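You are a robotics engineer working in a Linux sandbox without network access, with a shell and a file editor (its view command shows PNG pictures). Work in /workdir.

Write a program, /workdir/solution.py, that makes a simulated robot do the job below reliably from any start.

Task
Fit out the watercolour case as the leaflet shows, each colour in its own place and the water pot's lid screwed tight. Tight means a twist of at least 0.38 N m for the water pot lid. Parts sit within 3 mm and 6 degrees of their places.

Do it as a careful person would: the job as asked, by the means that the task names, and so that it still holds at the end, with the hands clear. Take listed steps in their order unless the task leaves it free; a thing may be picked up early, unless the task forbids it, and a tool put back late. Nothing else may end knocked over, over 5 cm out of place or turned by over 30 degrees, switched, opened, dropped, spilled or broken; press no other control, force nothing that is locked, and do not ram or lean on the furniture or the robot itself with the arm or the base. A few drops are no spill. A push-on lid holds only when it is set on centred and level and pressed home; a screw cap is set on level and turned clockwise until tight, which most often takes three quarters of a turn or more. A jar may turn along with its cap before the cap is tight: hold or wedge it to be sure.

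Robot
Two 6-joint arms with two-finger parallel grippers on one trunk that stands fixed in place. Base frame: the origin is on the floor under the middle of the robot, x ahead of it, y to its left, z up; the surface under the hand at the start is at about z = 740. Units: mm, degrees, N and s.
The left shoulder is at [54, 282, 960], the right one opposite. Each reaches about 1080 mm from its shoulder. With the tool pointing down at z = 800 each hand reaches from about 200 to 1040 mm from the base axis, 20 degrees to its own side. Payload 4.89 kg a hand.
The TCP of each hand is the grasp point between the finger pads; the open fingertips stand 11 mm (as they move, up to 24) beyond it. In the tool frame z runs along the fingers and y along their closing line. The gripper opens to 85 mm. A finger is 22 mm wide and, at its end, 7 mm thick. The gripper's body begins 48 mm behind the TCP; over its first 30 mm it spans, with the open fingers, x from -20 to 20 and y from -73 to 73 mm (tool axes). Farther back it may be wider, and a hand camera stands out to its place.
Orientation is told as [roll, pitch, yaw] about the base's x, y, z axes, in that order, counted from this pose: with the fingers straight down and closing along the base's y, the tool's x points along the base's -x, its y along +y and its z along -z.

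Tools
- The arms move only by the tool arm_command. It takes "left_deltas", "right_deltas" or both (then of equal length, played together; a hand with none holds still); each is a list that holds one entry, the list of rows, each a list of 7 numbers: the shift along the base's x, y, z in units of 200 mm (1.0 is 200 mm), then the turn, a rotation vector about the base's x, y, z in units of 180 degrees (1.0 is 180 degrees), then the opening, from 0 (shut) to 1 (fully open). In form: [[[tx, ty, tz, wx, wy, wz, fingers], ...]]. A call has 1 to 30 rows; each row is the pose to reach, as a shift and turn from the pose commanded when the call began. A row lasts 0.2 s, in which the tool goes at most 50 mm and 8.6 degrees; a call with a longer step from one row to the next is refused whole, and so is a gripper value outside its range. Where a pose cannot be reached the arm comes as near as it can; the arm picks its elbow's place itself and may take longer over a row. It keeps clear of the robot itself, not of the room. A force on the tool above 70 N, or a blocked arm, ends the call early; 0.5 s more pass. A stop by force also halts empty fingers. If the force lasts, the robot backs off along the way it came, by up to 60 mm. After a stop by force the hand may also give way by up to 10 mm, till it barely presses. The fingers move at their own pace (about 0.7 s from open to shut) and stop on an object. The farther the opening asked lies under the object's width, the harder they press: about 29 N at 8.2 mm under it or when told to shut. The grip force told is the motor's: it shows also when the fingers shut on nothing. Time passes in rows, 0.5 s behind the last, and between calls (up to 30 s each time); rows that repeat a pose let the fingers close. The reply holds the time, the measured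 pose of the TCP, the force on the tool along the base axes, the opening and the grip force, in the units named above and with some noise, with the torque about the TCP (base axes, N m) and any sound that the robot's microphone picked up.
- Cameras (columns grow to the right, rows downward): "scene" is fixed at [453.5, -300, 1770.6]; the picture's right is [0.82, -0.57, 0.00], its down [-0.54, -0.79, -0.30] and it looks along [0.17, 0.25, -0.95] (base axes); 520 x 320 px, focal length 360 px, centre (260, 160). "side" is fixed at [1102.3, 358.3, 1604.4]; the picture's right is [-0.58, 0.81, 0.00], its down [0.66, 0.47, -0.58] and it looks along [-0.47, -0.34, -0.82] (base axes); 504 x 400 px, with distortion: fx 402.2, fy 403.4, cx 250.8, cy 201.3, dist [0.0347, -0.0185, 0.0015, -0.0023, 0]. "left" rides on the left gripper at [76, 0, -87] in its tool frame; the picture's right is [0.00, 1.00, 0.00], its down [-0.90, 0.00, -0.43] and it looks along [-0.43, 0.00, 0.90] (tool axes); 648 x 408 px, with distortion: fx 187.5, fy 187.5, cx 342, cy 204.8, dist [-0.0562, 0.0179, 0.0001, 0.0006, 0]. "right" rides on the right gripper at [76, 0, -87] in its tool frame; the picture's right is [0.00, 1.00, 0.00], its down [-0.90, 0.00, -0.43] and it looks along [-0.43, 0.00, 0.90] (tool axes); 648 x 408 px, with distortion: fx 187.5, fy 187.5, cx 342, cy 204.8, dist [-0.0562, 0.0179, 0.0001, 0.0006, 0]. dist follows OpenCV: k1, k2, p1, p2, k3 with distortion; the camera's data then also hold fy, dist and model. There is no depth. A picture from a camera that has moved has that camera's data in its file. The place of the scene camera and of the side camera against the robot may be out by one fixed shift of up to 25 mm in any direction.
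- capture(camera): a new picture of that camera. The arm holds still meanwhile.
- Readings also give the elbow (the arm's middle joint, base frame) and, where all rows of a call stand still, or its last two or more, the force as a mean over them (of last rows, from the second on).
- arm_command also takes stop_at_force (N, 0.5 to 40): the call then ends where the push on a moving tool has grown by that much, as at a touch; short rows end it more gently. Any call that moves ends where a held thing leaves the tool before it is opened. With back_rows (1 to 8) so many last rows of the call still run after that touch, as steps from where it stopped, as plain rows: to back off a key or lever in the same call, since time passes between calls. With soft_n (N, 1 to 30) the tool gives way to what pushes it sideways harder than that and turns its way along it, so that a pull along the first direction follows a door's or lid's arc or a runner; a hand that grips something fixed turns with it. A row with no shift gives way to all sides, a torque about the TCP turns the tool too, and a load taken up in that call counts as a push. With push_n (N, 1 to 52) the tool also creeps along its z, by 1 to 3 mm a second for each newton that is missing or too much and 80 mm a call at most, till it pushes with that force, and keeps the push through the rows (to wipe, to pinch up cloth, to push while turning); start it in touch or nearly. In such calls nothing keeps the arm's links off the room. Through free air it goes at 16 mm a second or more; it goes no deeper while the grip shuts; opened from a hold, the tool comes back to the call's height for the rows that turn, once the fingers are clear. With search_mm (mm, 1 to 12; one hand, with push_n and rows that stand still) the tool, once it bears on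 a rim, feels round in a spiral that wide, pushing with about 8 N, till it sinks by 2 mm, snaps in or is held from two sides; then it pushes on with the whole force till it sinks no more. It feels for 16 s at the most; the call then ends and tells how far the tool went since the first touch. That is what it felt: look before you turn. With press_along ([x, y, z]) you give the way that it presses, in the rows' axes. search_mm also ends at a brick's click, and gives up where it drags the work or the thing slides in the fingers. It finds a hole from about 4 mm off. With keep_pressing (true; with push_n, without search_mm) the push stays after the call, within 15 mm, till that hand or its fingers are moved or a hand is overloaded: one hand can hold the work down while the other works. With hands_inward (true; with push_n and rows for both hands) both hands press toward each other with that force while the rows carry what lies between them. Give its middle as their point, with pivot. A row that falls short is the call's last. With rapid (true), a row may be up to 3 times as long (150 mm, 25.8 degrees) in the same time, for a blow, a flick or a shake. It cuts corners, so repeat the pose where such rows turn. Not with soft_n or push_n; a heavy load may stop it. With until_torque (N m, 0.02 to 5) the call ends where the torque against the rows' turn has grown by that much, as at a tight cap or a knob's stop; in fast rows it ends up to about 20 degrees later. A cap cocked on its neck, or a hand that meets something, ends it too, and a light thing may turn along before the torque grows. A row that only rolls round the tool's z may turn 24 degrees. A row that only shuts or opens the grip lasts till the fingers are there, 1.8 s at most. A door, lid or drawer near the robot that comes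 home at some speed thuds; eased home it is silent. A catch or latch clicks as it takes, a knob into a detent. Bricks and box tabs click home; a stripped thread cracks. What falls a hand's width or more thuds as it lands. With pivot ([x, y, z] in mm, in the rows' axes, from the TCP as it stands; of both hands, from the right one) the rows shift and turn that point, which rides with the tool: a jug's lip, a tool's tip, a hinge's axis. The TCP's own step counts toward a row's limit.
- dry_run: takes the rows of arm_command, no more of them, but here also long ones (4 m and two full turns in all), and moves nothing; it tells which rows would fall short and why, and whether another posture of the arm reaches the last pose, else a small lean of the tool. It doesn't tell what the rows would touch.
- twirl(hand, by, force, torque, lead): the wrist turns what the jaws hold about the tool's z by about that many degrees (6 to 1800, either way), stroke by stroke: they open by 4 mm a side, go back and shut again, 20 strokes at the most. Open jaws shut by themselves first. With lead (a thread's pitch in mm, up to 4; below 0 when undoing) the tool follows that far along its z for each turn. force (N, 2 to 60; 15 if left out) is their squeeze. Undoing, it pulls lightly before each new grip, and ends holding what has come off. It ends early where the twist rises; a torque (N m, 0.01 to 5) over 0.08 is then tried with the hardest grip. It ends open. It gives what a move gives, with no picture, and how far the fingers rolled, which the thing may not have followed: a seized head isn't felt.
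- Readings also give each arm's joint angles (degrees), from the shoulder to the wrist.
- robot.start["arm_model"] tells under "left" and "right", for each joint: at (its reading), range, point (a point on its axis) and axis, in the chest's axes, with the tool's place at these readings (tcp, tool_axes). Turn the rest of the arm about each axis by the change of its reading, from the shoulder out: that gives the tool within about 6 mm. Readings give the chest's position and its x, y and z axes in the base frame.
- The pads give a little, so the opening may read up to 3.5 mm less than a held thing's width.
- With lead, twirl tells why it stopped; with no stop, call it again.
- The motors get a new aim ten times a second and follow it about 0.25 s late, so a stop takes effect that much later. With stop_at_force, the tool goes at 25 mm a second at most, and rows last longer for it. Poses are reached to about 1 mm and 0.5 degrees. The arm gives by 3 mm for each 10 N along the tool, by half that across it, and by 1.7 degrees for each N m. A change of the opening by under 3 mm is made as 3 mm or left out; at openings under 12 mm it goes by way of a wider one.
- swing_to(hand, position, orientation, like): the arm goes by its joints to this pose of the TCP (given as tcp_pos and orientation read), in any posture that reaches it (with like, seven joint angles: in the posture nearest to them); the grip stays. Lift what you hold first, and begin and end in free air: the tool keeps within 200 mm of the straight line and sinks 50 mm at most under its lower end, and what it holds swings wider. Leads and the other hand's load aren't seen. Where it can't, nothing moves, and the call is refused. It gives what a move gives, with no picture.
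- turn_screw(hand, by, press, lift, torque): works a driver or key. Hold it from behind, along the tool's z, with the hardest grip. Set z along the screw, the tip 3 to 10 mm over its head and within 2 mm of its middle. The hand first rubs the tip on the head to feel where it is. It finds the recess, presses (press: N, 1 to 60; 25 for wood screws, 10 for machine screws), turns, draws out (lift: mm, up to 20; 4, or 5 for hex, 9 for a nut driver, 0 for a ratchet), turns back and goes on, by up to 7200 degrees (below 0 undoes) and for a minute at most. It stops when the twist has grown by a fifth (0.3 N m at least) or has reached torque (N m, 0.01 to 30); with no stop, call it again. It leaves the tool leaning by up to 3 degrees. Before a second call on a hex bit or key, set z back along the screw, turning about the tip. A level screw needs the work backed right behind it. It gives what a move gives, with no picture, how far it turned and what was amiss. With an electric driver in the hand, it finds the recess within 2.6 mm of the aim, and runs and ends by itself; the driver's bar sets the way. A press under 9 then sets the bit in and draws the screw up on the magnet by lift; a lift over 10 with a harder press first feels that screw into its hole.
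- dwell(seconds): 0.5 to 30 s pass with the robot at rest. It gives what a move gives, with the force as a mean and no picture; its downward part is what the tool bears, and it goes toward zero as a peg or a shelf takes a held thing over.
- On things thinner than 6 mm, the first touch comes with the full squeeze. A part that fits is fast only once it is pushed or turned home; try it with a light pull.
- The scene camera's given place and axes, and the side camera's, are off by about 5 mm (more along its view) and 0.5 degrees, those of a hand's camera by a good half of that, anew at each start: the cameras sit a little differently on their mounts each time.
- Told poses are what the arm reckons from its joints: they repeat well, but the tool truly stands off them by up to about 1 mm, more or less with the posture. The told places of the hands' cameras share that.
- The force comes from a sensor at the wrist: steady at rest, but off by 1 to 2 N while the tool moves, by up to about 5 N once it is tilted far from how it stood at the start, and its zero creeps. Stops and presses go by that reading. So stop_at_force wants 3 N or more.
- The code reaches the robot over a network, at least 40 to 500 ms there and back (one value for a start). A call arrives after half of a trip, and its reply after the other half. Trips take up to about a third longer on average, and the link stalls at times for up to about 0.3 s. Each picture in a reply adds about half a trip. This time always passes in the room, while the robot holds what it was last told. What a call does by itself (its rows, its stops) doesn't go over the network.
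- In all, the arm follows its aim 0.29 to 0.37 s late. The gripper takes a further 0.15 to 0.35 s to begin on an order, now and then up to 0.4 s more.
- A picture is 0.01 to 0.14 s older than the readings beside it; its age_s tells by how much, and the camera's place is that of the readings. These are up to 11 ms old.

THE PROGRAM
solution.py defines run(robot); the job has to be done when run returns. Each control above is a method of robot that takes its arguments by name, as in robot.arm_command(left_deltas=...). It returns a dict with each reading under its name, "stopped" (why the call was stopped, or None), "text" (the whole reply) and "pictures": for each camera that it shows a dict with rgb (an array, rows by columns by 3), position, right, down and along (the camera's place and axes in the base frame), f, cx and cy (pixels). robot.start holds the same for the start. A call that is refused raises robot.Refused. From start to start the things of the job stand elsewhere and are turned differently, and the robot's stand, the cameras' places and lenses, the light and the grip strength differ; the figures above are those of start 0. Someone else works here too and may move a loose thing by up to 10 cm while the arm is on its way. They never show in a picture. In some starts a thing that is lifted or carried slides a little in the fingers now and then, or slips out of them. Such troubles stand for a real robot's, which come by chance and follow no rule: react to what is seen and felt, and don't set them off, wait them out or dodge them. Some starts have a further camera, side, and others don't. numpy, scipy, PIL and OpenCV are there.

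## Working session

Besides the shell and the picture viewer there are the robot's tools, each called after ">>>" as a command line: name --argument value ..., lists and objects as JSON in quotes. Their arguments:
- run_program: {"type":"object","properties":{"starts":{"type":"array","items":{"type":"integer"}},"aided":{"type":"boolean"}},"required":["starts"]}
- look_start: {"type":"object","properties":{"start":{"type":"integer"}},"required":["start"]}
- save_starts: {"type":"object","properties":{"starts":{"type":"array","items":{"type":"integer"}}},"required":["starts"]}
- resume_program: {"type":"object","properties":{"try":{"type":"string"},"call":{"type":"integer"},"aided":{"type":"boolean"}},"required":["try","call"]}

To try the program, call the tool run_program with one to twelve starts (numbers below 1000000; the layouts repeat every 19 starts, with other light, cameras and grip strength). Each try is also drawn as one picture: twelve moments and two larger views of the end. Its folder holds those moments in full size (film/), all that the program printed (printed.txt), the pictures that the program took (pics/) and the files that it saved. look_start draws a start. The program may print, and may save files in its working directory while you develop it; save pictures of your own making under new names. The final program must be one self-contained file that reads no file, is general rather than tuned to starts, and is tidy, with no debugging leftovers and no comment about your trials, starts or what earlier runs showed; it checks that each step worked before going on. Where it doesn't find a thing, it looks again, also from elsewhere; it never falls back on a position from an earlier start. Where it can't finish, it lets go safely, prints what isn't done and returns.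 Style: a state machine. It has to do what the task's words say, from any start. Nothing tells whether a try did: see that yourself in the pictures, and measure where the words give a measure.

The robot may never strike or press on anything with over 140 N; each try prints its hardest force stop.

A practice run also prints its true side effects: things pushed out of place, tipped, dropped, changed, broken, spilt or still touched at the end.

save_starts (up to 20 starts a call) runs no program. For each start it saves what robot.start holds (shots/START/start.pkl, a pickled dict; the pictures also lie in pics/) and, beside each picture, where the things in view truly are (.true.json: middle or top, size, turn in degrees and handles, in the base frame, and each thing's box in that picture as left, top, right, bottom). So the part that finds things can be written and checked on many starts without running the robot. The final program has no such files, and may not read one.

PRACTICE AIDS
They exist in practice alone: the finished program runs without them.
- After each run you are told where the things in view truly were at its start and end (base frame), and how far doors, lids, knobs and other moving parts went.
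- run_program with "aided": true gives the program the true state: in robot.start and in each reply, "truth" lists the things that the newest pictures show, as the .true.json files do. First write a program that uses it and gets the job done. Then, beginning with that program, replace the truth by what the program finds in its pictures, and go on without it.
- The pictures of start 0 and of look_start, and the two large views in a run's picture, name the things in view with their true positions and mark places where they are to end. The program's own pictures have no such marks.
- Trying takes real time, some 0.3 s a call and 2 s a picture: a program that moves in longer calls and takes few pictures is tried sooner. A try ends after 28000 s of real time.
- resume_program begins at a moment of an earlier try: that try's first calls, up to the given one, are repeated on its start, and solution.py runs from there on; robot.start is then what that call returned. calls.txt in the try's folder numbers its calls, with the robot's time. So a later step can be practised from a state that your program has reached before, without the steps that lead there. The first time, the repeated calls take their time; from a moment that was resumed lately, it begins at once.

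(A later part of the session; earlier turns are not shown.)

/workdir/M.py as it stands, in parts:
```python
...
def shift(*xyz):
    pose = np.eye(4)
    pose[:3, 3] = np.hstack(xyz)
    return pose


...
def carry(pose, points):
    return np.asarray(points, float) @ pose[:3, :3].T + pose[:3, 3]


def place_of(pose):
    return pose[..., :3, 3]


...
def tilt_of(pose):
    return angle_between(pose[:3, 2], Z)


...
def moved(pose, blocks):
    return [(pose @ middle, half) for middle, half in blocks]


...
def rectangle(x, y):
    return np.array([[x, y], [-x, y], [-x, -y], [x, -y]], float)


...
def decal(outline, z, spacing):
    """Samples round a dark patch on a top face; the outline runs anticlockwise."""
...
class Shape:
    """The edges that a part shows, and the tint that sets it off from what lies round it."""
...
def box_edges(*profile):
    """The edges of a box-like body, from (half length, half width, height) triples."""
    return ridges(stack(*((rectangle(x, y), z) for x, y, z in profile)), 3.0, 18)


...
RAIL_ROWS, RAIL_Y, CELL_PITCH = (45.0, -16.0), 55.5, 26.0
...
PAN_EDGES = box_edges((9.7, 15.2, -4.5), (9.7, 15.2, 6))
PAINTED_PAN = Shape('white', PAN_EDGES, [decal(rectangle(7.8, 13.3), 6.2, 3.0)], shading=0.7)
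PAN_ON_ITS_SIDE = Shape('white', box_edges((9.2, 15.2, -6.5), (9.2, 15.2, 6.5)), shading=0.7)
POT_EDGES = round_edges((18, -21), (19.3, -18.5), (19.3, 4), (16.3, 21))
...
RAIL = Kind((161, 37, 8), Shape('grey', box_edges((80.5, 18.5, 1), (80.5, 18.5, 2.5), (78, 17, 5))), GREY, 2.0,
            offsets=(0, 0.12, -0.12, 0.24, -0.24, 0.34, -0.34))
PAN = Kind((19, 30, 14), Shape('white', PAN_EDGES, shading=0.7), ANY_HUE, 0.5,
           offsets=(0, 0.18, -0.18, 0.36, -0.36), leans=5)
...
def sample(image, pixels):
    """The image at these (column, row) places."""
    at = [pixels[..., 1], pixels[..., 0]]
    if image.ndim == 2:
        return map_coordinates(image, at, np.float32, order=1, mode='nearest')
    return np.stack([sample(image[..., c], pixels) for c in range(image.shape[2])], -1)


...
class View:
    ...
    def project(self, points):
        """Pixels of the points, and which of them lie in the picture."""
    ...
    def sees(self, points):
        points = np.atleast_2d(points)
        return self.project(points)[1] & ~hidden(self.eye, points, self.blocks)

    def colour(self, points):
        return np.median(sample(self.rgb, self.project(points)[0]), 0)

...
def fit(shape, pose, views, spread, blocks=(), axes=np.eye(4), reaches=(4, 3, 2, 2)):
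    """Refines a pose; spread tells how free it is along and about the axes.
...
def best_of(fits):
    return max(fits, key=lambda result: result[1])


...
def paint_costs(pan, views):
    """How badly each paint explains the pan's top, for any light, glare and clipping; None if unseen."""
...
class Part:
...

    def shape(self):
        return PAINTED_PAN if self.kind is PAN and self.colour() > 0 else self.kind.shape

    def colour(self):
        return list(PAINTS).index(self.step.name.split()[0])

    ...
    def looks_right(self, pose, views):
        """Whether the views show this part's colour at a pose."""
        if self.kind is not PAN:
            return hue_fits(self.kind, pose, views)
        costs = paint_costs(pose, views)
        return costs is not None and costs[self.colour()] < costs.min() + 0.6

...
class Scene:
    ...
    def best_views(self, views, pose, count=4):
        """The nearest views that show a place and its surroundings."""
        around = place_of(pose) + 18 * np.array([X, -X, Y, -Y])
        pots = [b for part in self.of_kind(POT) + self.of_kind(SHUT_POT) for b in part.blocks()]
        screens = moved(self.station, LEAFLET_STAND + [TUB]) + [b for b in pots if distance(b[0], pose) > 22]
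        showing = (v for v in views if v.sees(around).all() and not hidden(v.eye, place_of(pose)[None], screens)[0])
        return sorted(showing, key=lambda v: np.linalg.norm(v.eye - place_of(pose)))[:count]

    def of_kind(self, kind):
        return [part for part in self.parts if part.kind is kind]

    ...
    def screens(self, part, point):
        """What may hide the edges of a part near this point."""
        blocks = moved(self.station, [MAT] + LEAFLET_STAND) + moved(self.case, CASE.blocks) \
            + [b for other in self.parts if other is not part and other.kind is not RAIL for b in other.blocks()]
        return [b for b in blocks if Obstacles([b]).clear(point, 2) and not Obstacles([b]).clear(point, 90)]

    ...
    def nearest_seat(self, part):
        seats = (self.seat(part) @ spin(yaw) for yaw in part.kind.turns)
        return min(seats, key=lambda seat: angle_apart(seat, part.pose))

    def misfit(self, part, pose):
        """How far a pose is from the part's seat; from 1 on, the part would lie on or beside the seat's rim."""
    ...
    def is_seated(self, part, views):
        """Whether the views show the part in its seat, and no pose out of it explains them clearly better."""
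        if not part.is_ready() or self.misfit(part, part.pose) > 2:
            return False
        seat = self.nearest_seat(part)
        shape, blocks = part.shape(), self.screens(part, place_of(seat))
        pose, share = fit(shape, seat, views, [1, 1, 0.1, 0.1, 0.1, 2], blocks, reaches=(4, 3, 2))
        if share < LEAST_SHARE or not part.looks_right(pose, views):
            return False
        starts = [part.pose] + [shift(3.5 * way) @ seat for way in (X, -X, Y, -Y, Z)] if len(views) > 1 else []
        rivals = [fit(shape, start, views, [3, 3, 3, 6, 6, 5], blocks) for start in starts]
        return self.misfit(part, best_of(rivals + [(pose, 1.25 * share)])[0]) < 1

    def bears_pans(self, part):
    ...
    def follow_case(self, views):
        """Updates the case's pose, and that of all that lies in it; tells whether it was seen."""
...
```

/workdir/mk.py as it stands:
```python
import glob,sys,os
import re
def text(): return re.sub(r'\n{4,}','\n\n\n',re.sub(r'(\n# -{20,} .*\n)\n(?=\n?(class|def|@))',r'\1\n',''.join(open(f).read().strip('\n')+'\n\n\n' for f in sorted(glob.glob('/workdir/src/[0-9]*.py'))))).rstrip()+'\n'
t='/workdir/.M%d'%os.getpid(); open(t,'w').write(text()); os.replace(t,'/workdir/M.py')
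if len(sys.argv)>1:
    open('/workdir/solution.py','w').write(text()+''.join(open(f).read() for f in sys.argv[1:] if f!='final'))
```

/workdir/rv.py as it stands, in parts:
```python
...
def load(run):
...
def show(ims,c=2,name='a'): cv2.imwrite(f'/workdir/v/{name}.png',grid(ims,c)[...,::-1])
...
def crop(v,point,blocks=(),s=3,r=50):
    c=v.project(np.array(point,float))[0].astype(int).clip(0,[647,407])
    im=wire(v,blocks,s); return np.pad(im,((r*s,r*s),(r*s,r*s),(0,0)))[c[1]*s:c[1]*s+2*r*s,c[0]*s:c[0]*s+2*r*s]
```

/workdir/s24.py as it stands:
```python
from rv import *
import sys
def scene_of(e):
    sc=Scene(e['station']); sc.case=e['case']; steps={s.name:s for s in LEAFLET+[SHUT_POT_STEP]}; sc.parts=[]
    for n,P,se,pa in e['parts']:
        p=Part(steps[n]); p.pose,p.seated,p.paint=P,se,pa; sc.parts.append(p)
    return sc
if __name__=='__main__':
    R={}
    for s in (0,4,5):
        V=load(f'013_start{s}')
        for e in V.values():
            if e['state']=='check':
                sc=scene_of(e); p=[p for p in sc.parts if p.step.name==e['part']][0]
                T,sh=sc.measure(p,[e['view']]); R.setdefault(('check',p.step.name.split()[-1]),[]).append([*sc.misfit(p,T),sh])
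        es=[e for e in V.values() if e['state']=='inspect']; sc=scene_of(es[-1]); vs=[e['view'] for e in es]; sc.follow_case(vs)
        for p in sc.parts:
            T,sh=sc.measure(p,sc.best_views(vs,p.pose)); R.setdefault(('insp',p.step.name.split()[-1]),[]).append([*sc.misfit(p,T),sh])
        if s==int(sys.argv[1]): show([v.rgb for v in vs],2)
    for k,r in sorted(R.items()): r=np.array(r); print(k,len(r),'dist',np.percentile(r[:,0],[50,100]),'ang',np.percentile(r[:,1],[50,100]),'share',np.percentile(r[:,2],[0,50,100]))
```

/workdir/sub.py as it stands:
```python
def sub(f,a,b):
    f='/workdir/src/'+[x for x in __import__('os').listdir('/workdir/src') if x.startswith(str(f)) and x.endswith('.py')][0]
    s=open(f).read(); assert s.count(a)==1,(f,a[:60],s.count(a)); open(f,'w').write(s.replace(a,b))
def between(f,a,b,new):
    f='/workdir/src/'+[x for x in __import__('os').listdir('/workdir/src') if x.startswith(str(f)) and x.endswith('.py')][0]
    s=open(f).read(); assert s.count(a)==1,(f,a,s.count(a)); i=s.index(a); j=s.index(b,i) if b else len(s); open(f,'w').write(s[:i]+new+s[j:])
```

View /workdir/v/a.png

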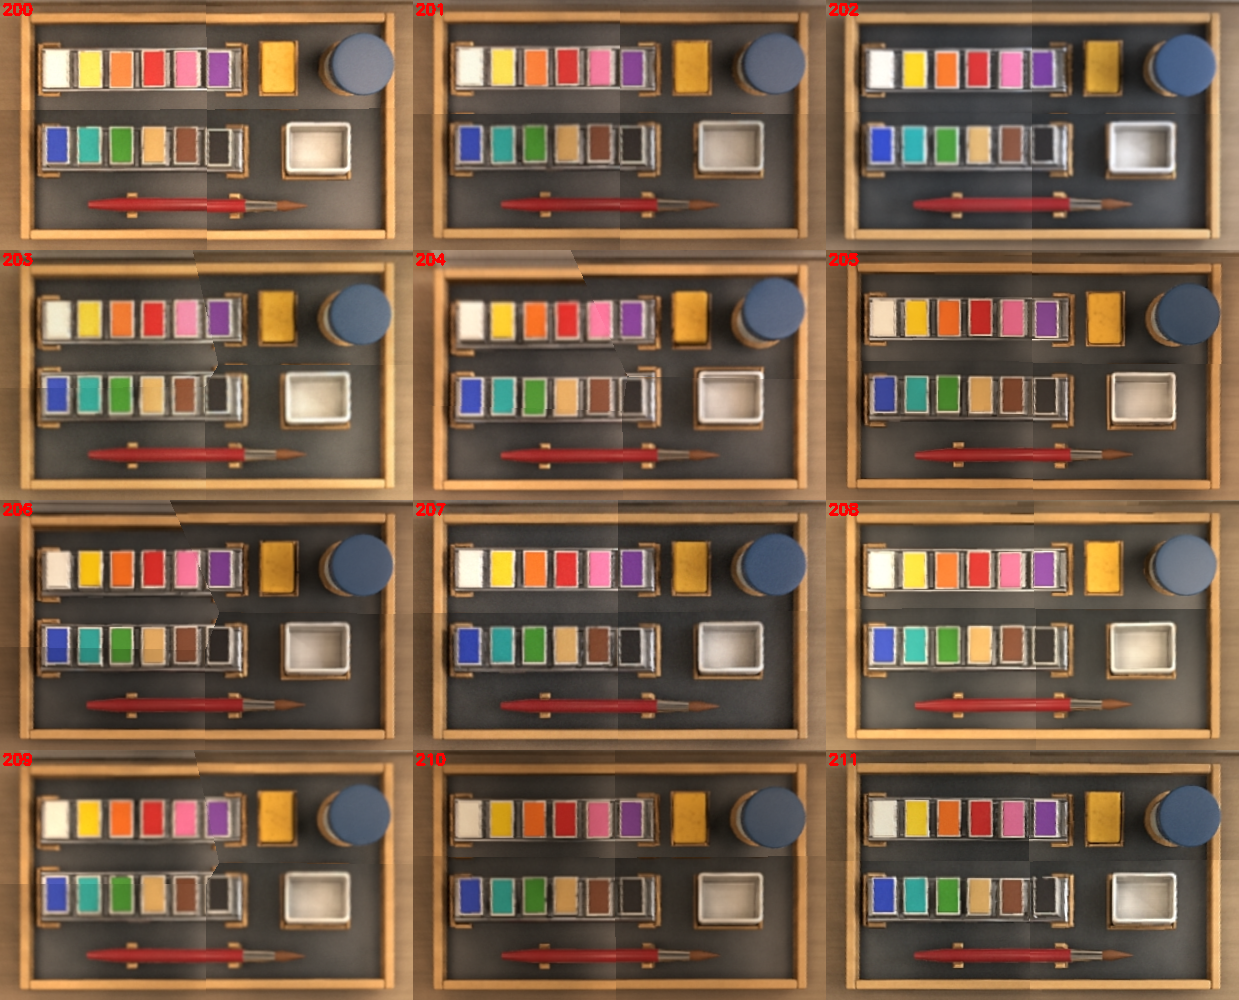

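View /workdir/runs/025_start207/film.png

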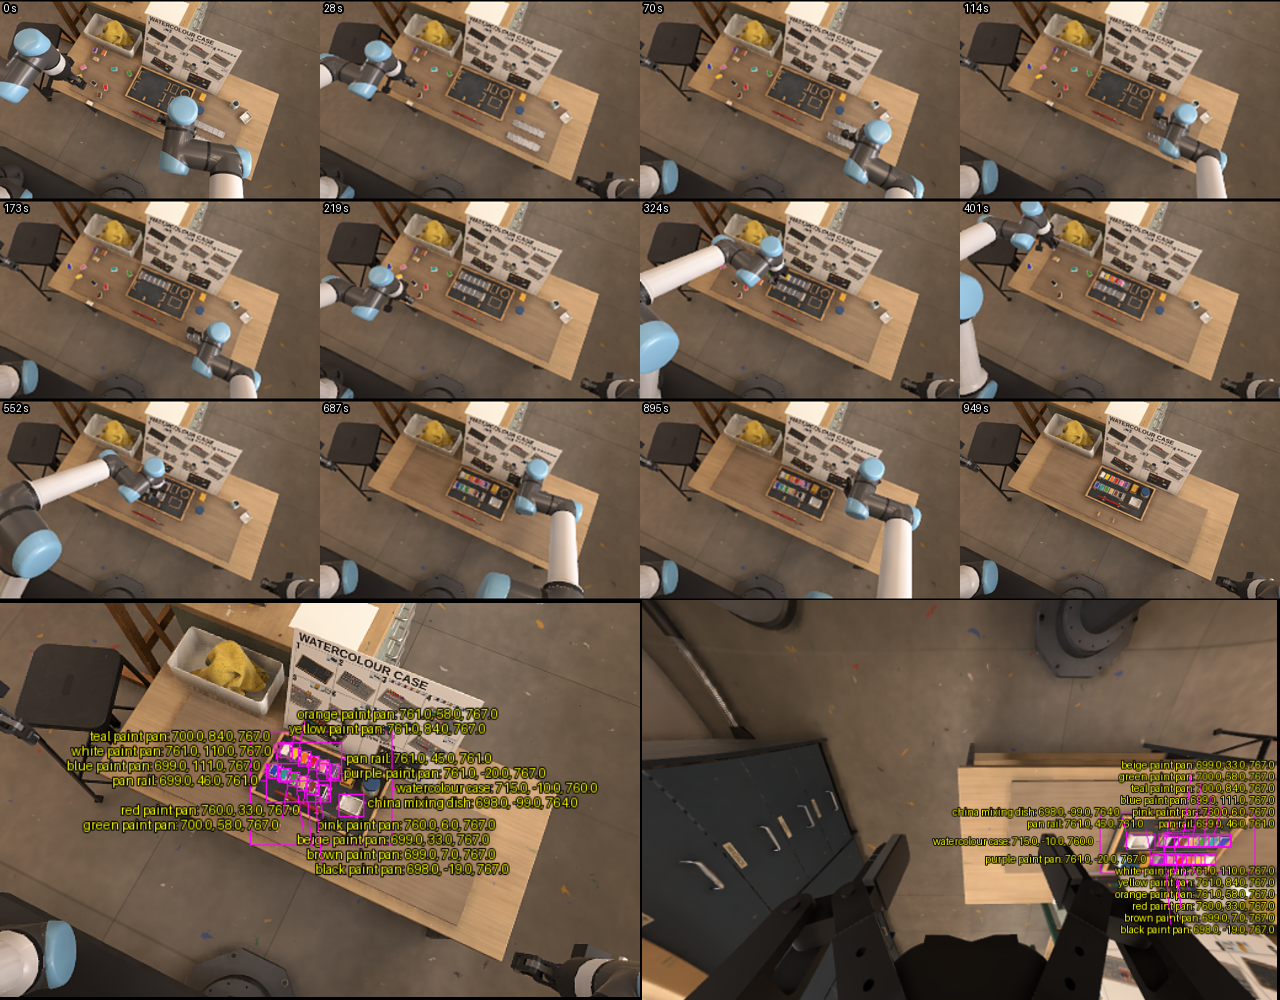

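```bash
cd /workdir; cat > ctx.sh <<'E'
#!/bin/bash
# ctx.sh RUN regex before after
grep -v " pic \|^ *[0-9.]*      [a-z]" runs/$1/log.txt | grep -B$3 -A$4 -E "$2" | sed 's/the commanded pose is now.*//' | cut -c1-${5:-190}
E
chmod +x ctx.sh; ./ctx.sh 025_start201 "does not go" 16 2; echo; ./ctx.sh 025_start203 "does not go" 16 2; echo;  ./ctx.sh 025_start208 "no way" 3 2
```

```text
 418.1    #231 l 4  o44 [667.1, 292.2, 824.5] [0.2, 0.4, 159.6] F [-0.7, 0.7, -0.3] T [-0.12, -0.15, 0.0] w 44.0 0.0  
 418.1   seen (667.8 292.3 756.4|t0.0 y159.9) 0.78  plan left seat (667.8 292.3 779.4|t0.0 h159.9) > (760.4 31.0 790.5|t0.0 h90.3) w30/44
 418.1 take purple pan cpu43
 419.8    #233 l 2  o44 [667.9, 293.1, 814.6] [0.1, 0.5, 160.1] F [-0.2, 0.3, -0.4] T [-0.08, -0.04, 0.0] w 43.6 0.0  
 423.1    #234 l 12 {'stop_at_force': 6} o44 [668.1, 292.7, 780.2] [0.1, 0.5, 160.1] F [-0.6, 0.3, -0.4] T [-0.05, -0.13, 0.04] w 43.6 0.1  
 424.8    #235 l 2  o20 [668.0, 292.7, 780.1] [0.1, 0.5, 160.1] F [-0.3, 0.3, -0.4] T [-0.05, -0.08, 0.04] w 30.0 39.9  
 426.7    #236 l 5  o20 [667.6, 292.7, 811.7] [0.1, 0.5, 160.1] F [-0.3, 0.2, -0.4] T [-0.03, -0.06, 0.01] w 30.0 38.9  
 426.7 bring purple pan cpu43
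 430.2    #237 l 13  o20 [760.4, 30.5, 815.8] [-0.1, -0.1, 90.2] F [-0.4, 0.9, -0.4] T [-0.14, -0.08, 0.02] w 30.0 39.0  
 430.2   held  case (715.5 39.9 749.4|t0.0 y0.4)
 430.2 seat purple pan cpu43
 431.9    #239 l 2  o20 [760.3, 30.6, 808.3] [-0.1, -0.1, 90.3] F [-0.7, 0.7, 0.1] T [-0.12, -0.13, 0.01] w 30.0 39.2  
 435.1    #240 l 14 {'stop_at_force': 4} o20 [760.5, 30.8, 793.6] [-0.1, -0.1, 90.3] F [-0.2, 0.3, 0.5] T [-0.05, -0.09, -0.01] w 30.0 38.8 stopped in row 12 (left hand): the force on the to
 435.1   height 3.1
 442.5    #241 l 3 {'push_n': 8, 'search_mm': 4} o20 [761.8, 30.5, 793.6] [0.4, -0.3, 90.2] F [-2.0, 0.4, 1.7] T [-0.06, -0.14, 0.0] w 30.0 39.4 stopped in row 3 (left hand): it sank and bea
 444.3    #242 l 5  o20 [761.9, 30.7, 823.1] [0.4, -0.3, 90.2] F [-0.2, 0.7, -0.5] T [-0.11, -0.05, -0.01] w 30.0 39.8  
 444.3   SETBACK it does not go into its seat
 444.3 recover purple pan cpu43
 445.4    #243 l 1  o20 [761.9, 30.7, 823.1] [0.4, -0.3, 90.2] F [-0.2, 0.5, -0.4] T [-0.08, -0.05, -0.01] w 30.0 38.9  

 443.4    #266 r 4  o44 [754.7, 160.1, 824.4] [-0.1, 0.2, -59.8] F [-0.1, -0.6, 0.5] T [0.07, -0.01, 0.02] w 44.0 0.0  
 443.4   seen (755.9 159.8 756.6|t0.0 y-60.1) 0.76  plan right seat (755.9 159.8 779.6|t0.0 h-60.1) > (860.1 -117.7 790.6|t0.0 h-90.1) w30/44
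 443.4 take red pan cpu48
 444.6    #268 r 2  o44 [756.2, 160.0, 814.4] [0.0, 0.3, -59.8] F [-0.3, 0.3, 0.9] T [-0.06, -0.05, 0.0] w 44.0 0.1  
 447.6    #269 r 12 {'stop_at_force': 6} o44 [755.8, 160.0, 780.0] [-0.1, 0.2, -59.8] F [-0.3, 0.6, 0.4] T [-0.11, -0.04, -0.01] w 44.0 0.0  
 449.1    #270 r 2  o20 [755.8, 160.0, 779.8] [-0.1, 0.3, -60.3] F [0.0, -0.1, 0.5] T [0.01, 0.01, 0.0] w 30.0 26.0  
 450.8    #271 r 5  o20 [755.7, 160.0, 811.7] [0.0, 0.3, -60.3] F [-0.8, 0.1, -0.3] T [0.0, -0.09, -0.02] w 30.0 25.7  
 450.8 bring red pan cpu48
 453.5    #272 r 10  o20 [860.3, -118.7, 815.4] [-0.1, -0.1, -89.9] F [-0.3, 0.1, 0.7] T [-0.04, -0.04, -0.01] w 30.0 25.9  
 453.5   held  case (815.6 -159.5 749.6|t0.0 y0.1)
 453.5 seat red pan cpu48
 454.8    #274 r 2  o20 [860.2, -117.0, 808.9] [0.0, -0.2, -89.9] F [0.7, 0.0, 0.2] T [0.0, 0.09, 0.0] w 30.0 26.0  
 457.7    #275 r 14 {'stop_at_force': 4} o20 [860.6, -117.0, 793.4] [0.0, -0.2, -89.9] F [0.7, 0.0, 1.5] T [0.0, 0.09, 0.0] w 30.0 25.5 stopped in row 12 (right hand): the force on the tool 
 457.7   height 2.8
 463.9    #276 r 3 {'push_n': 8, 'search_mm': 4} o20 [858.9, -117.9, 793.7] [0.7, 0.4, -89.9] F [0.0, 0.1, 2.4] T [-0.03, -0.14, -0.02] w 30.0 26.0 stopped in row 3 (right hand): it sank and
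 465.5    #277 r 5  o20 [858.5, -117.9, 823.6] [0.7, 0.4, -89.9] F [-0.5, 0.0, -0.2] T [0.02, -0.07, -0.02] w 30.0 26.3  
 465.5   SETBACK it does not go into its seat
 465.5 recover red pan cpu48
 466.4    #278 r 1  o20 [858.6, -117.8, 823.5] [0.7, 0.4, -89.9] F [-0.3, 0.4, -0.6] T [-0.05, -0.04, -0.02] w 30.0 25.8  

1072.1   NOTSEATED white pan 4
1072.1   case (715.1 40.6 749.0|t0.0 y-0.0) mounts [array([-2.6,  3.4,  0.7]), array([ 1.5, -0.5,  1.7])]
1072.1 look white pan cpu48
1072.1   SETBACK no way to take it
1072.1 recover white pan cpu54
1072.1 seek white pan cpu54
--
1107.4    #520 l 9  o44 [759.1, 91.1, 815.0] [0.1, -44.8, -90.4] F [0.7, 1.2, 2.0] T [0.11, 0.04, -0.01] w 43.5 0.0  
1107.4   shadows [np.float32(6.41882), None]
1107.4 look white pan cpu60
1107.4   SETBACK no way to take it
1107.4 recover white pan cpu67
1107.4 seek white pan cpu67
```

```bash
cd /workdir; export OMP_NUM_THREADS=1; awk '$1>=1060' runs/025_start208/log.txt | grep -v "#\|^ *[0-9.]*      [a-vx-z]\|water" | cut -c1-200; cat > s64.py <<'E'
from s24 import *
V=load('025_start208'); es=list(V.values()); k=[i for i,e in enumerate(es) if e['part'] is None and e['state']=='seek'][0]
sc=scene_of(es[k]); vs=[e['view'] for e in es[k:k+4]]; sc.follow_case(vs); p=sc.parts[2]; p.cake_signs=[2,None]
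near=sc.best_views(vs,p.pose); seat=sc.nearest_seat(p); bl=sc.screens(p,place_of(seat))
pose,share=fit(p.shape(),seat,near,[1,1,.1,.1,.1,2],bl,reaches=(4,3,2)); print(share,p.looks_right(pose,near),paint_costs(pose,near))
for st in [p.pose]+[shift(3.5*w)@seat for w in (X,-X,Y,-Y,Z)]:
    q,s=fit(p.shape(),st,near,[3,3,3,6,6,5],bl); print(round(s,2),place_of(q-seat).round(1),round(tilt_of(q),1),sc.misfit(p,q))
show([crop(v,place_of(seat),[],5,30) for v in near]+[crop(v,place_of(seat),moved(seat,PAN.body),5,30) for v in near],4)
E
python s64.py
```

```text
1072.1   NOTSEATED white pan 4
1072.1   case (715.1 40.6 749.0|t0.0 y-0.0) mounts [array([-2.6,  3.4,  0.7]), array([ 1.5, -0.5,  1.7])]
1072.1      white pan (760.0 162.6 764.0|t0.0 y89.6) 0.55 ? 
1072.1 look white pan cpu48
1072.1   SETBACK no way to take it
1072.1 recover white pan cpu54
1072.1 seek white pan cpu54
1092.0   NOTSEATED black pan 3
1092.0   case (715.1 40.8 749.0|t0.0 y-0.1) mounts [array([-2.6,  3.4,  0.7]), array([ 1.5, -0.5,  1.7])]
1092.0      white pan (758.2 161.7 767.0|t0.0 y90.2) 0.62 ? 
1092.0 look white pan cpu60
1104.0   seen (759.3 161.1 764.0|t0.0 y89.9) 0.66  plan left lay (759.3 161.1 787.0|t0.0 h-90.1) > (754.7 271.6 779.1|t0.0 h0.1) w30/44
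1104.0 peep white pan cpu60
1107.4   shadows [np.float32(6.41882), None]
1107.4 look white pan cpu60
1107.4   SETBACK no way to take it
1107.4 recover white pan cpu67
1107.4 seek white pan cpu67
1125.7   case (715.2 40.7 749.0|t0.0 y-0.1) mounts [array([-2.6,  3.4,  0.7]), array([ 1.5, -0.5,  1.7])]
1125.7      white pan (760.3 161.2 767.1|t0.0 y89.9) 0.66  S
1125.7 inspect white pan cpu69
1125.7 seek None cpu69
1137.2   case (715.4 40.8 749.0|t0.0 y-0.0) mounts [array([-2.6,  3.4,  0.7]), array([ 1.5, -0.5,  1.7])]
1137.2      white pan (760.4 161.3 767.1|t0.0 y90.0) 0.66  S
1137.2 finish None cpu70
0.3365541018710944 True [0.07 1.08 1.08 1.19 0.98 1.15 1.23 1.23 1.15 0.95 1.14 1.22]
0.55 [ 0.1  2.9 -4.3] 7.6 0.9825906548900125
0.45 [ 1.9  2.8 -3.9] 8.7 1.1174956734820358
0.44 [-2.4  1.3 -2.4] 1.6 0.9125020655234368
0.59 [-0.   3.  -3.2] 7.1 1.0116049858798712
0.41 [-0.2 -2.8  0.3] 8.1 0.9348595038581348
0.55 [0.7 1.1 4.2] 14.4 2.061085177416907
```

View /workdir/v/a.png

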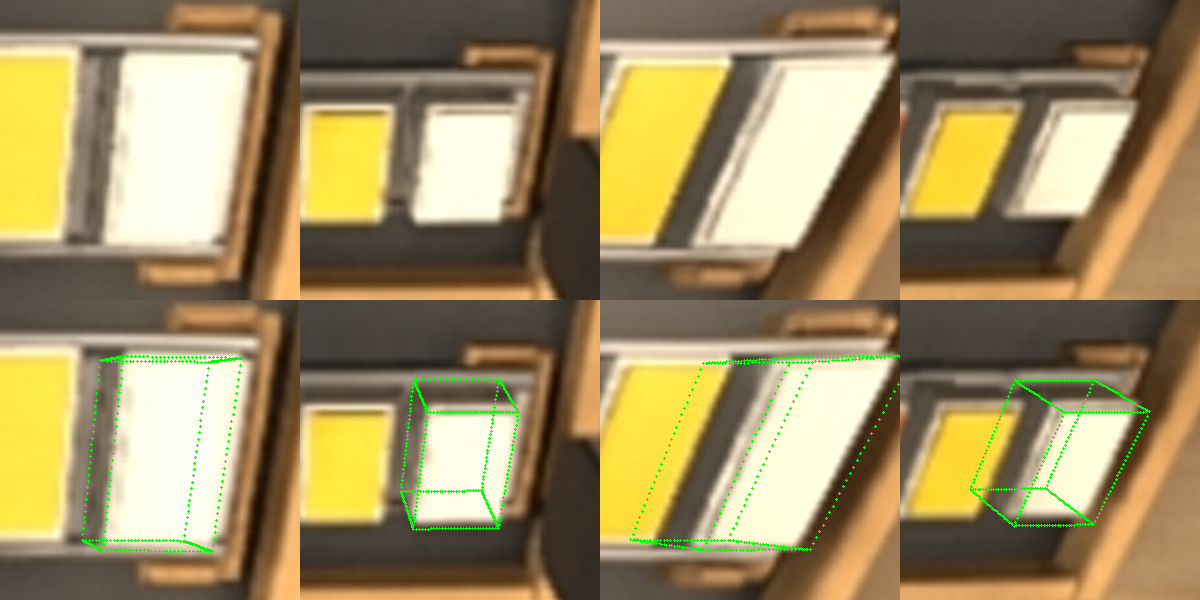

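```bash
cd /workdir; export OMP_NUM_THREADS=1; cat > s65.py <<'E'
from s24 import *
import M
TOP=box_edges((9.7,15.2,4.5),(9.7,15.2,6)); TOP2=box_edges((9.7,15.2,0),(9.7,15.2,6))
SH={'old':(PAN.shape,PAINTED_PAN),'top':(Shape('white',TOP,shading=.7),Shape('white',TOP,[decal(rectangle(7.8,13.3),6.2,3.)],shading=.7)),
 'top3':(Shape('white',TOP,shading=3),Shape('white',TOP,[decal(rectangle(7.8,13.3),6.2,3.)],shading=3))}
def test(sc,p,views,shape,d):
    seat=shift(d)@sc.nearest_seat(p); bl=sc.screens(p,place_of(seat)); case=sc.case; sc.case=shift(d)@case
    pose,share=fit(shape,seat,views,[1,1,.1,.1,.1,2],bl,reaches=(4,3,2))
    starts=[seat]+[shift(3.5*w)@seat for w in (X,-X,Y,-Y,Z)] if len(views)>1 else []
    riv=[fit(shape,st,views,[3,3,3,6,6,5],bl) for st in starts]; riv=[r for r in riv if r[0][2,3]>seat[2,3]-2.5]
    m=sc.misfit(p,best_of(riv+[(pose,1.25*share)])[0]); sc.case=case
    return share,m
R={}
for run in sorted(glob.glob('runs/02[45]*'))[int(sys.argv[1])::2]:
    es=list(load(run[5:]).values()); ks=[i for i,e in enumerate(es) if e['part'] is None and e['state']=='seek']
    if not ks: continue
    k=ks[0]; sc=scene_of(es[k]); vs=[e['view'] for e in es[k:k+4]]; sc.follow_case(vs); rng=np.random.default_rng(k)
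    for p in sc.of_kind(PAN):
        near=sc.best_views(vs,p.pose)
        for nm,sh in SH.items():
            s=sh[p.colour()>0]; R.setdefault((nm,'4',p.colour()>0),[]).append(test(sc,p,near,s,[0,0,0]))
            if p.colour() in (0,3,11): R.setdefault((nm,'4off',p.colour()>0),[]).append(test(sc,p,near,s,[[0,0,-4],[3,0,-3],[0,3,-3]][k%3]))
    for e in es:
        if e['state']=='check' and 'pan' in e['part']:
            sc=scene_of(e); p=[p for p in sc.parts if p.step.name==e['part']][0]
            for nm,sh in SH.items():
                s=sh[p.colour()>0]; R.setdefault((nm,'1',p.colour()>0),[]).append(test(sc,p,[e['view']],s,[0,0,0]))
                R.setdefault((nm,'1off',p.colour()>0),[]).append(test(sc,p,[e['view']],s,[[0,0,-4],[3,0,-3],[0,3,-3]][e['n']%3]))
pickle.dump(R,open('cache/R%s.pkl'%sys.argv[1],'wb'))
E
(python s65.py 0 & python s65.py 1; wait); python - <<'E'
import pickle,numpy as np
A,B=(pickle.load(open('/workdir/cache/R%d.pkl'%i,'rb')) for i in (0,1))
for k in sorted(A,key=lambda k:(k[1],k[2])):
    r=np.array(A[k]+B[k]); print(k,len(r),'share',np.percentile(r[:,0],[0,5,50,95,100]).round(2),'misfit',np.percentile(r[:,1],[0,50,95,100]).round(2),'pass %.2f'%np.mean((r[:,0]>.35)&(r[:,1]<1)))
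E
```

```text
('old', '1', False) 20 share [0.39 0.41 0.56 0.72 0.74] misfit [0.08 0.41 0.58 0.79] pass 1.00
('top', '1', False) 20 share [0.55 0.58 0.65 0.79 0.8 ] misfit [0.13 0.37 0.53 0.68] pass 1.00
('top3', '1', False) 20 share [0.55 0.58 0.65 0.79 0.8 ] misfit [0.13 0.37 0.53 0.68] pass 1.00
('old', '1', True) 220 share [0.36 0.43 0.54 0.75 0.8 ] misfit [0.01 0.24 0.6  1.12] pass 1.00
('top', '1', True) 220 share [0.47 0.52 0.63 0.8  0.84] misfit [0.01 0.22 0.56 1.08] pass 1.00
('top3', '1', True) 220 share [0.47 0.52 0.63 0.8  0.84] misfit [0.01 0.22 0.56 1.08] pass 1.00
('old', '1off', False) 20 share [0.21 0.32 0.45 0.7  0.76] misfit [0.17 0.49 0.77 1.02] pass 0.85
('top', '1off', False) 20 share [0.49 0.49 0.59 0.74 0.82] misfit [0.23 0.55 1.22 1.28] pass 0.85
('top3', '1off', False) 20 share [0.49 0.49 0.59 0.74 0.82] misfit [0.23 0.55 1.22 1.28] pass 0.85
('old', '1off', True) 220 share [0.17 0.32 0.48 0.71 0.77] misfit [0.07 0.49 1.15 1.33] pass 0.77
('top', '1off', True) 220 share [0.19 0.32 0.55 0.75 0.83] misfit [0.08 0.54 1.24 1.32] pass 0.78
('top3', '1off', True) 220 share [0.19 0.32 0.55 0.75 0.83] misfit [0.08 0.54 1.24 1.32] pass 0.78
('old', '4', False) 20 share [0.34 0.35 0.53 0.65 0.66] misfit [0.11 0.45 1.89 2.06] pass 0.90
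('top', '4', False) 20 share [0.52 0.53 0.73 0.79 0.81] misfit [0.04 0.28 0.51 0.64] pass 1.00
('top3', '4', False) 20 share [0.52 0.53 0.73 0.79 0.81] misfit [0.04 0.28 0.51 0.64] pass 1.00
('old', '4', True) 220 share [0.44 0.49 0.6  0.71 0.78] misfit [0.01 0.2  0.45 0.68] pass 1.00
('top', '4', True) 220 share [0.49 0.56 0.72 0.82 0.87] misfit [0.01 0.2  0.45 0.75] pass 1.00
('top3', '4', True) 220 share [0.49 0.56 0.72 0.82 0.87] misfit [0.01 0.2  0.45 0.75] pass 1.00
('old', '4off', False) 20 share [0.33 0.43 0.53 0.6  0.63] misfit [0.16 0.81 1.14 1.16] pass 0.80
('top', '4off', False) 20 share [0.51 0.51 0.61 0.68 0.72] misfit [0.45 1.   1.22 1.34] pass 0.50
('top3', '4off', False) 20 share [0.51 0.51 0.61 0.68 0.72] misfit [0.45 1.   1.22 1.34] pass 0.50
('old', '4off', True) 40 share [0.31 0.33 0.49 0.6  0.62] misfit [0.24 0.95 1.32 1.34] pass 0.53
('top', '4off', True) 40 share [0.4  0.42 0.52 0.63 0.68] misfit [0.47 1.02 1.35 1.4 ] pass 0.45
('top3', '4off', True) 40 share [0.4  0.42 0.52 0.63 0.68] misfit [0.47 1.02 1.35 1.4 ] pass 0.45
```

```bash
cd /workdir; export OMP_NUM_THREADS=1; grep -n "\.shape()" M.py; cat > ed3.py <<'E'
from sub import *
sub(3,'''PAINTED_PAN = Shape('white', PAN_EDGES, [decal(rectangle(7.8, 13.3), 6.2, 3.0)], shading=0.7)
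''','''RIM_EDGES = box_edges((9.7, 15.2, 4.5), (9.7, 15.2, 6))
CAKE = decal(rectangle(7.8, 13.3), 6.2, 3.0)
PAINTED_PAN = Shape('white', PAN_EDGES, [CAKE], shading=0.7)
WHITE_TOP, PAINTED_TOP = Shape('white', RIM_EDGES, shading=0.7), Shape('white', RIM_EDGES, [CAKE], shading=0.7)
''')
sub(6,'''    def shape(self):
        return PAINTED_PAN if self.kind is PAN and self.colour() > 0 else self.kind.shape
''','''    def seated_shape(self):
        return self.kind.shape if self.kind is not PAN else PAINTED_TOP if self.colour() > 0 else WHITE_TOP
''')
sub(6,"part.shape(), self.screens","part.seated_shape(), self.screens")
sub(6,'''        return self.misfit(part, best_of(rivals + [(pose, 1.25 * share)])[0]) < 1
''','''        rivals = [rival for rival in rivals if rival[0][2, 3] > seat[2, 3] - 2.5]
        return self.misfit(part, best_of(rivals + [(pose, 1.25 * share)])[0]) < 1
''')
E
python ed3.py; python mk.py; ./ctx.sh 024_start117 "look back rail" 0 6 170 | head -50; cat > s66.py <<'E'
from s24 import *
V=load('024_start117'); es=[e for e in V.values() if e['state']=='look' and 'rail' in e['part']]
ims=[]
for e in es[:8]:
    P=[p for n,p,_,_ in e['parts'] if n==e['part']][0]; ims.append(crop(e['view'],place_of(P),[],2,85)); print(e['n'],e['part'],place_of(P).round(),tilt_of(P))
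show(ims,4)
E
python s66.py
```

```text
1038:        shape, blocks = part.shape(), self.screens(part, place_of(seat))
  77.6 look back rail cpu19
  97.6    #59 r 17  o51 [860.7, -361.8, 838.9] [0.1, -0.1, -5.4] F [-0.6, -0.3, 0.0] T [0.04, -0.11, 0.01] w 51.1 0.0  
  99.8    #61 r 6  o51 [769.3, -318.2, 818.5] [0.1, -0.1, -5.4] F [0.1, 0.1, -0.1] T [0.01, -0.01, 0.01] w 51.1 0.1  
  99.8   seen (768.4 -317.8 752.9|t0.0 y174.7) 0.65 TRUE pan rail e[-0.6  0.2 -0.1] t0 y-5.0 plan right seat (768.4 -317.8 773.7|t0.0 h-5.3) > (759.8 96.0 781.7|t0.0 h90.
  99.8 take back rail cpu19
 101.3    #63 r 2  o51 [768.1, -318.3, 808.7] [0.1, -0.1, -5.4] F [0.0, -0.3, 0.4] T [0.03, -0.01, 0.01] w 51.1 0.1  
 104.5    #64 r 12 {'stop_at_force': 6} o51 [768.3, -317.4, 773.5] [0.1, -0.1, -5.4] F [-0.4, 0.0, 0.4] T [0.01, -0.08, 0.0] w 51.1 0.1  
--
 122.9 look back rail cpu25
 130.4    #79 r 5  o51 [809.9, -72.8, 860.5] [-2.9, -4.4, 27.1] F [0.1, -0.5, 0.1] T [0.07, 0.0, -0.01] w 51.1 0.0  
 132.2    #81 r 4  o51 [741.3, -147.2, 835.2] [-2.9, -4.5, 27.1] F [0.3, -0.3, -0.1] T [0.05, 0.02, 0.02] w 51.1 0.1  
 132.2   seen (747.5 -147.8 770.4|t5.7 y26.8) 0.79 TRUE pan rail e[0.5 0.2 0.4] t169 y27.0 plan right seat (745.6 -147.0 791.1|t5.7 h26.8) > (759.1 95.7 781.7|t0.0 h90.1)
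 132.2 take back rail cpu25
 133.6    #83 r 2  o51 [742.1, -146.0, 826.0] [-4.3, -3.7, 27.2] F [-0.2, 0.0, 0.6] T [0.02, -0.03, 0.0] w 51.1 0.0  
 136.8    #84 r 12 {'stop_at_force': 6} o51 [745.2, -146.8, 790.9] [-4.3, -3.8, 27.2] F [-0.1, -0.6, 0.5] T [0.09, -0.03, 0.02] w 51.1 0.1  
--
 262.4 look back rail cpu38
 269.9    #147 l 13  o51 [794.7, 1.7, 849.3] [0.3, -0.1, -90.1] F [0.8, 0.8, 0.2] T [-0.12, 0.15, -0.02] w 51.1 0.1  
 271.6    #149 l 4  o51 [759.2, 96.1, 830.0] [0.3, -0.2, -90.0] F [0.6, 0.5, 0.6] T [-0.09, 0.09, 0.0] w 51.1 0.0  
 271.6   seen (760.5 96.0 760.9|t0.0 y90.0) 0.58 TRUE pan rail e[ 0.5 -0.  -0.1] t180 y90.0 plan left seat (760.5 96.0 781.7|t0.0 h-90.0) > (760.5 96.0 781.7|t0.0 h-90.0)
 271.6 look white pan cpu39
 274.8    #151 l 9  o44 [622.7, 321.9, 840.6] [0.1, -1.8, -32.5] F [0.8, 0.5, 1.1] T [-0.05, 0.1, -0.01] w 44.4 0.1  
 277.0    #153 l 6  o44 [523.5, 343.3, 817.9] [0.2, -1.8, -32.5] F [0.1, 0.9, 0.6] T [-0.12, 0.03, 0.02] w 44.4 0.1  
--
1495.0 look back rail cpu138
1503.7    #705 l 13  o51 [726.2, 192.1, 849.3] [-0.1, 0.2, 89.9] F [1.2, 0.6, 0.4] T [-0.11, 0.16, -0.01] w 51.6 0.1  
1505.5    #707 l 4  o51 [759.4, 96.4, 829.6] [0.0, 0.1, 89.8] F [1.1, 1.4, 1.1] T [-0.22, 0.18, -0.01] w 51.6 0.1  
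1505.5   seen (760.8 95.6 763.9|t0.0 y89.7) 0.62 TRUE pan rail e[-0.2 -0.4  2.9] t180 y90.0 plan left seat (760.8 95.6 784.7|t0.0 h89.7) > (760.9 96.1 781.7|t0.0 h90.0) w
1505.5 take back rail cpu138
1507.0    #709 l 2  o51 [760.6, 95.6, 819.7] [0.0, 0.2, 89.8] F [1.3, 1.0, 0.6] T [-0.17, 0.22, 0.0] w 51.6 0.0  
1510.2    #710 l 12 {'stop_at_force': 6} o51 [761.0, 95.4, 785.2] [0.0, 0.2, 89.8] F [0.7, 0.3, 1.3] T [-0.06, 0.11, -0.01] w 51.6 0.0  
60 back rail [ 769. -318.  753.] 0.00020350640041085836
62 back rail [ 769. -318.  753.] 0.00020350640041085836
80 back rail [ 747. -148.  770.] 5.334553038050862
82 back rail [ 747. -148.  770.] 5.334553038050862
105 front rail [ 650. -245.  753.] 0.000985274763223888
107 front rail [ 650. -245.  753.] 0.000985274763223888
124 front rail [ 650. -245.  753.] 0.00023111733029573093
126 front rail [ 650. -245.  753.] 0.00023111733029573093
```

View /workdir/v/a.png

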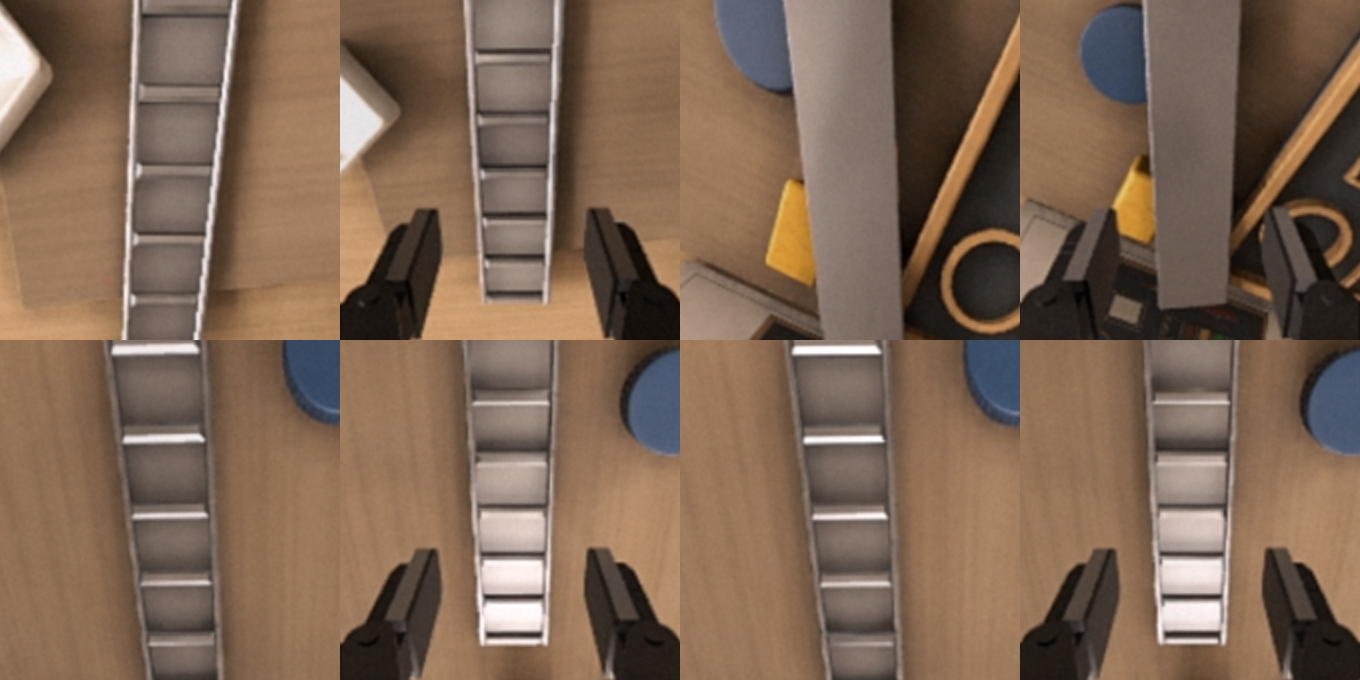

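```bash
cd /workdir; export OMP_NUM_THREADS=1; cat > s67.py <<'E'
from s24 import *
def cells(rail,views):
    along=np.arange(-8,8.1,1.0)
    pts=carry(rail,[[[[x+d,y,2] for y in (-8,-4,0,4,8)] for d in along] for x in CELL_PITCH*np.arange(-2,3)])
    out=[]
    for v in views:
        seen=v.sees(pts.reshape(-1,3)).reshape(5,-1).all(1)
        prof=np.log(sample(v.rgb,v.project(pts)[0]).mean((2,3))+10)
        out+=list(np.abs(prof[:,2:-2]-(prof[:,:-4]+prof[:,4:])/2).max(1)[seen])
    return np.median(out) if out else -1
U,F,US,FS=[],[],[],[]
for run in sorted(glob.glob('runs/02[245]*')):
    es=list(load(run[5:]).values()); is117=run.endswith('117')
    for a,b in zip(es,es[1:]):
        if a['state']==b['state']=='look' and a['part']==b['part'] and 'rail' in a['part'] and b['n']-a['n']<3:
            P=[p for n,p,_,_ in b['parts'] if n==b['part']][0]; c=cells(P,[a['view'],b['view']])
            (F if is117 and b['part']=='back rail' and b['n']>70 else U).append((round(c,3),run[-3:],b['n']))
    e1=[e for e in es if e['state']!='set_up'][0]; sc=scene_of(e1); vs=[e['view'] for e in es if e['state']=='set_up' and e['tool'][2,3]<1000]
    for p in sc.of_kind(RAIL): US.append((round(cells(p.pose,sc.best_views(vs,p.pose)),3),run[-3:]))
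    for i,e in enumerate(es[:-4]):
        if all(x['state']=='seek' and 'rail' in (x['part'] or '') for x in es[i:i+4]) and es[i-1]['state']=='bring':
            P=[p for n,p,_,_ in e['parts'] if n==e['part']][0]
            if P is not None: (FS if is117 and e['part']=='back rail' else US).append((round(cells(P,[x['view'] for x in es[i:i+4]]),3),run[-3:],'c'))
print(len(U),sorted(U)[:6],F); print(len(US),sorted(US)[:8],FS)
E
python s67.py | sed 's/np.float32//g'
```

```text
80 [((0.237), '203', 100), ((0.261), '209', 100), ((0.263), '209', 78), ((0.266), '111', 62), ((0.269), '121', 62), ((0.271), '111', 84)] [((0.009), '117', 82), ((0.005), '117', 150), ((0.006), '117', 708)]
143 [((0.203), '108'), ((0.209), '100', 'c'), ((0.22), '204', 'c'), ((0.225), '209', 'c'), ((0.235), '203'), ((0.236), '202'), ((0.237), '203'), ((0.237), '209', 'c')] [((0.005), '117', 'c')]
```

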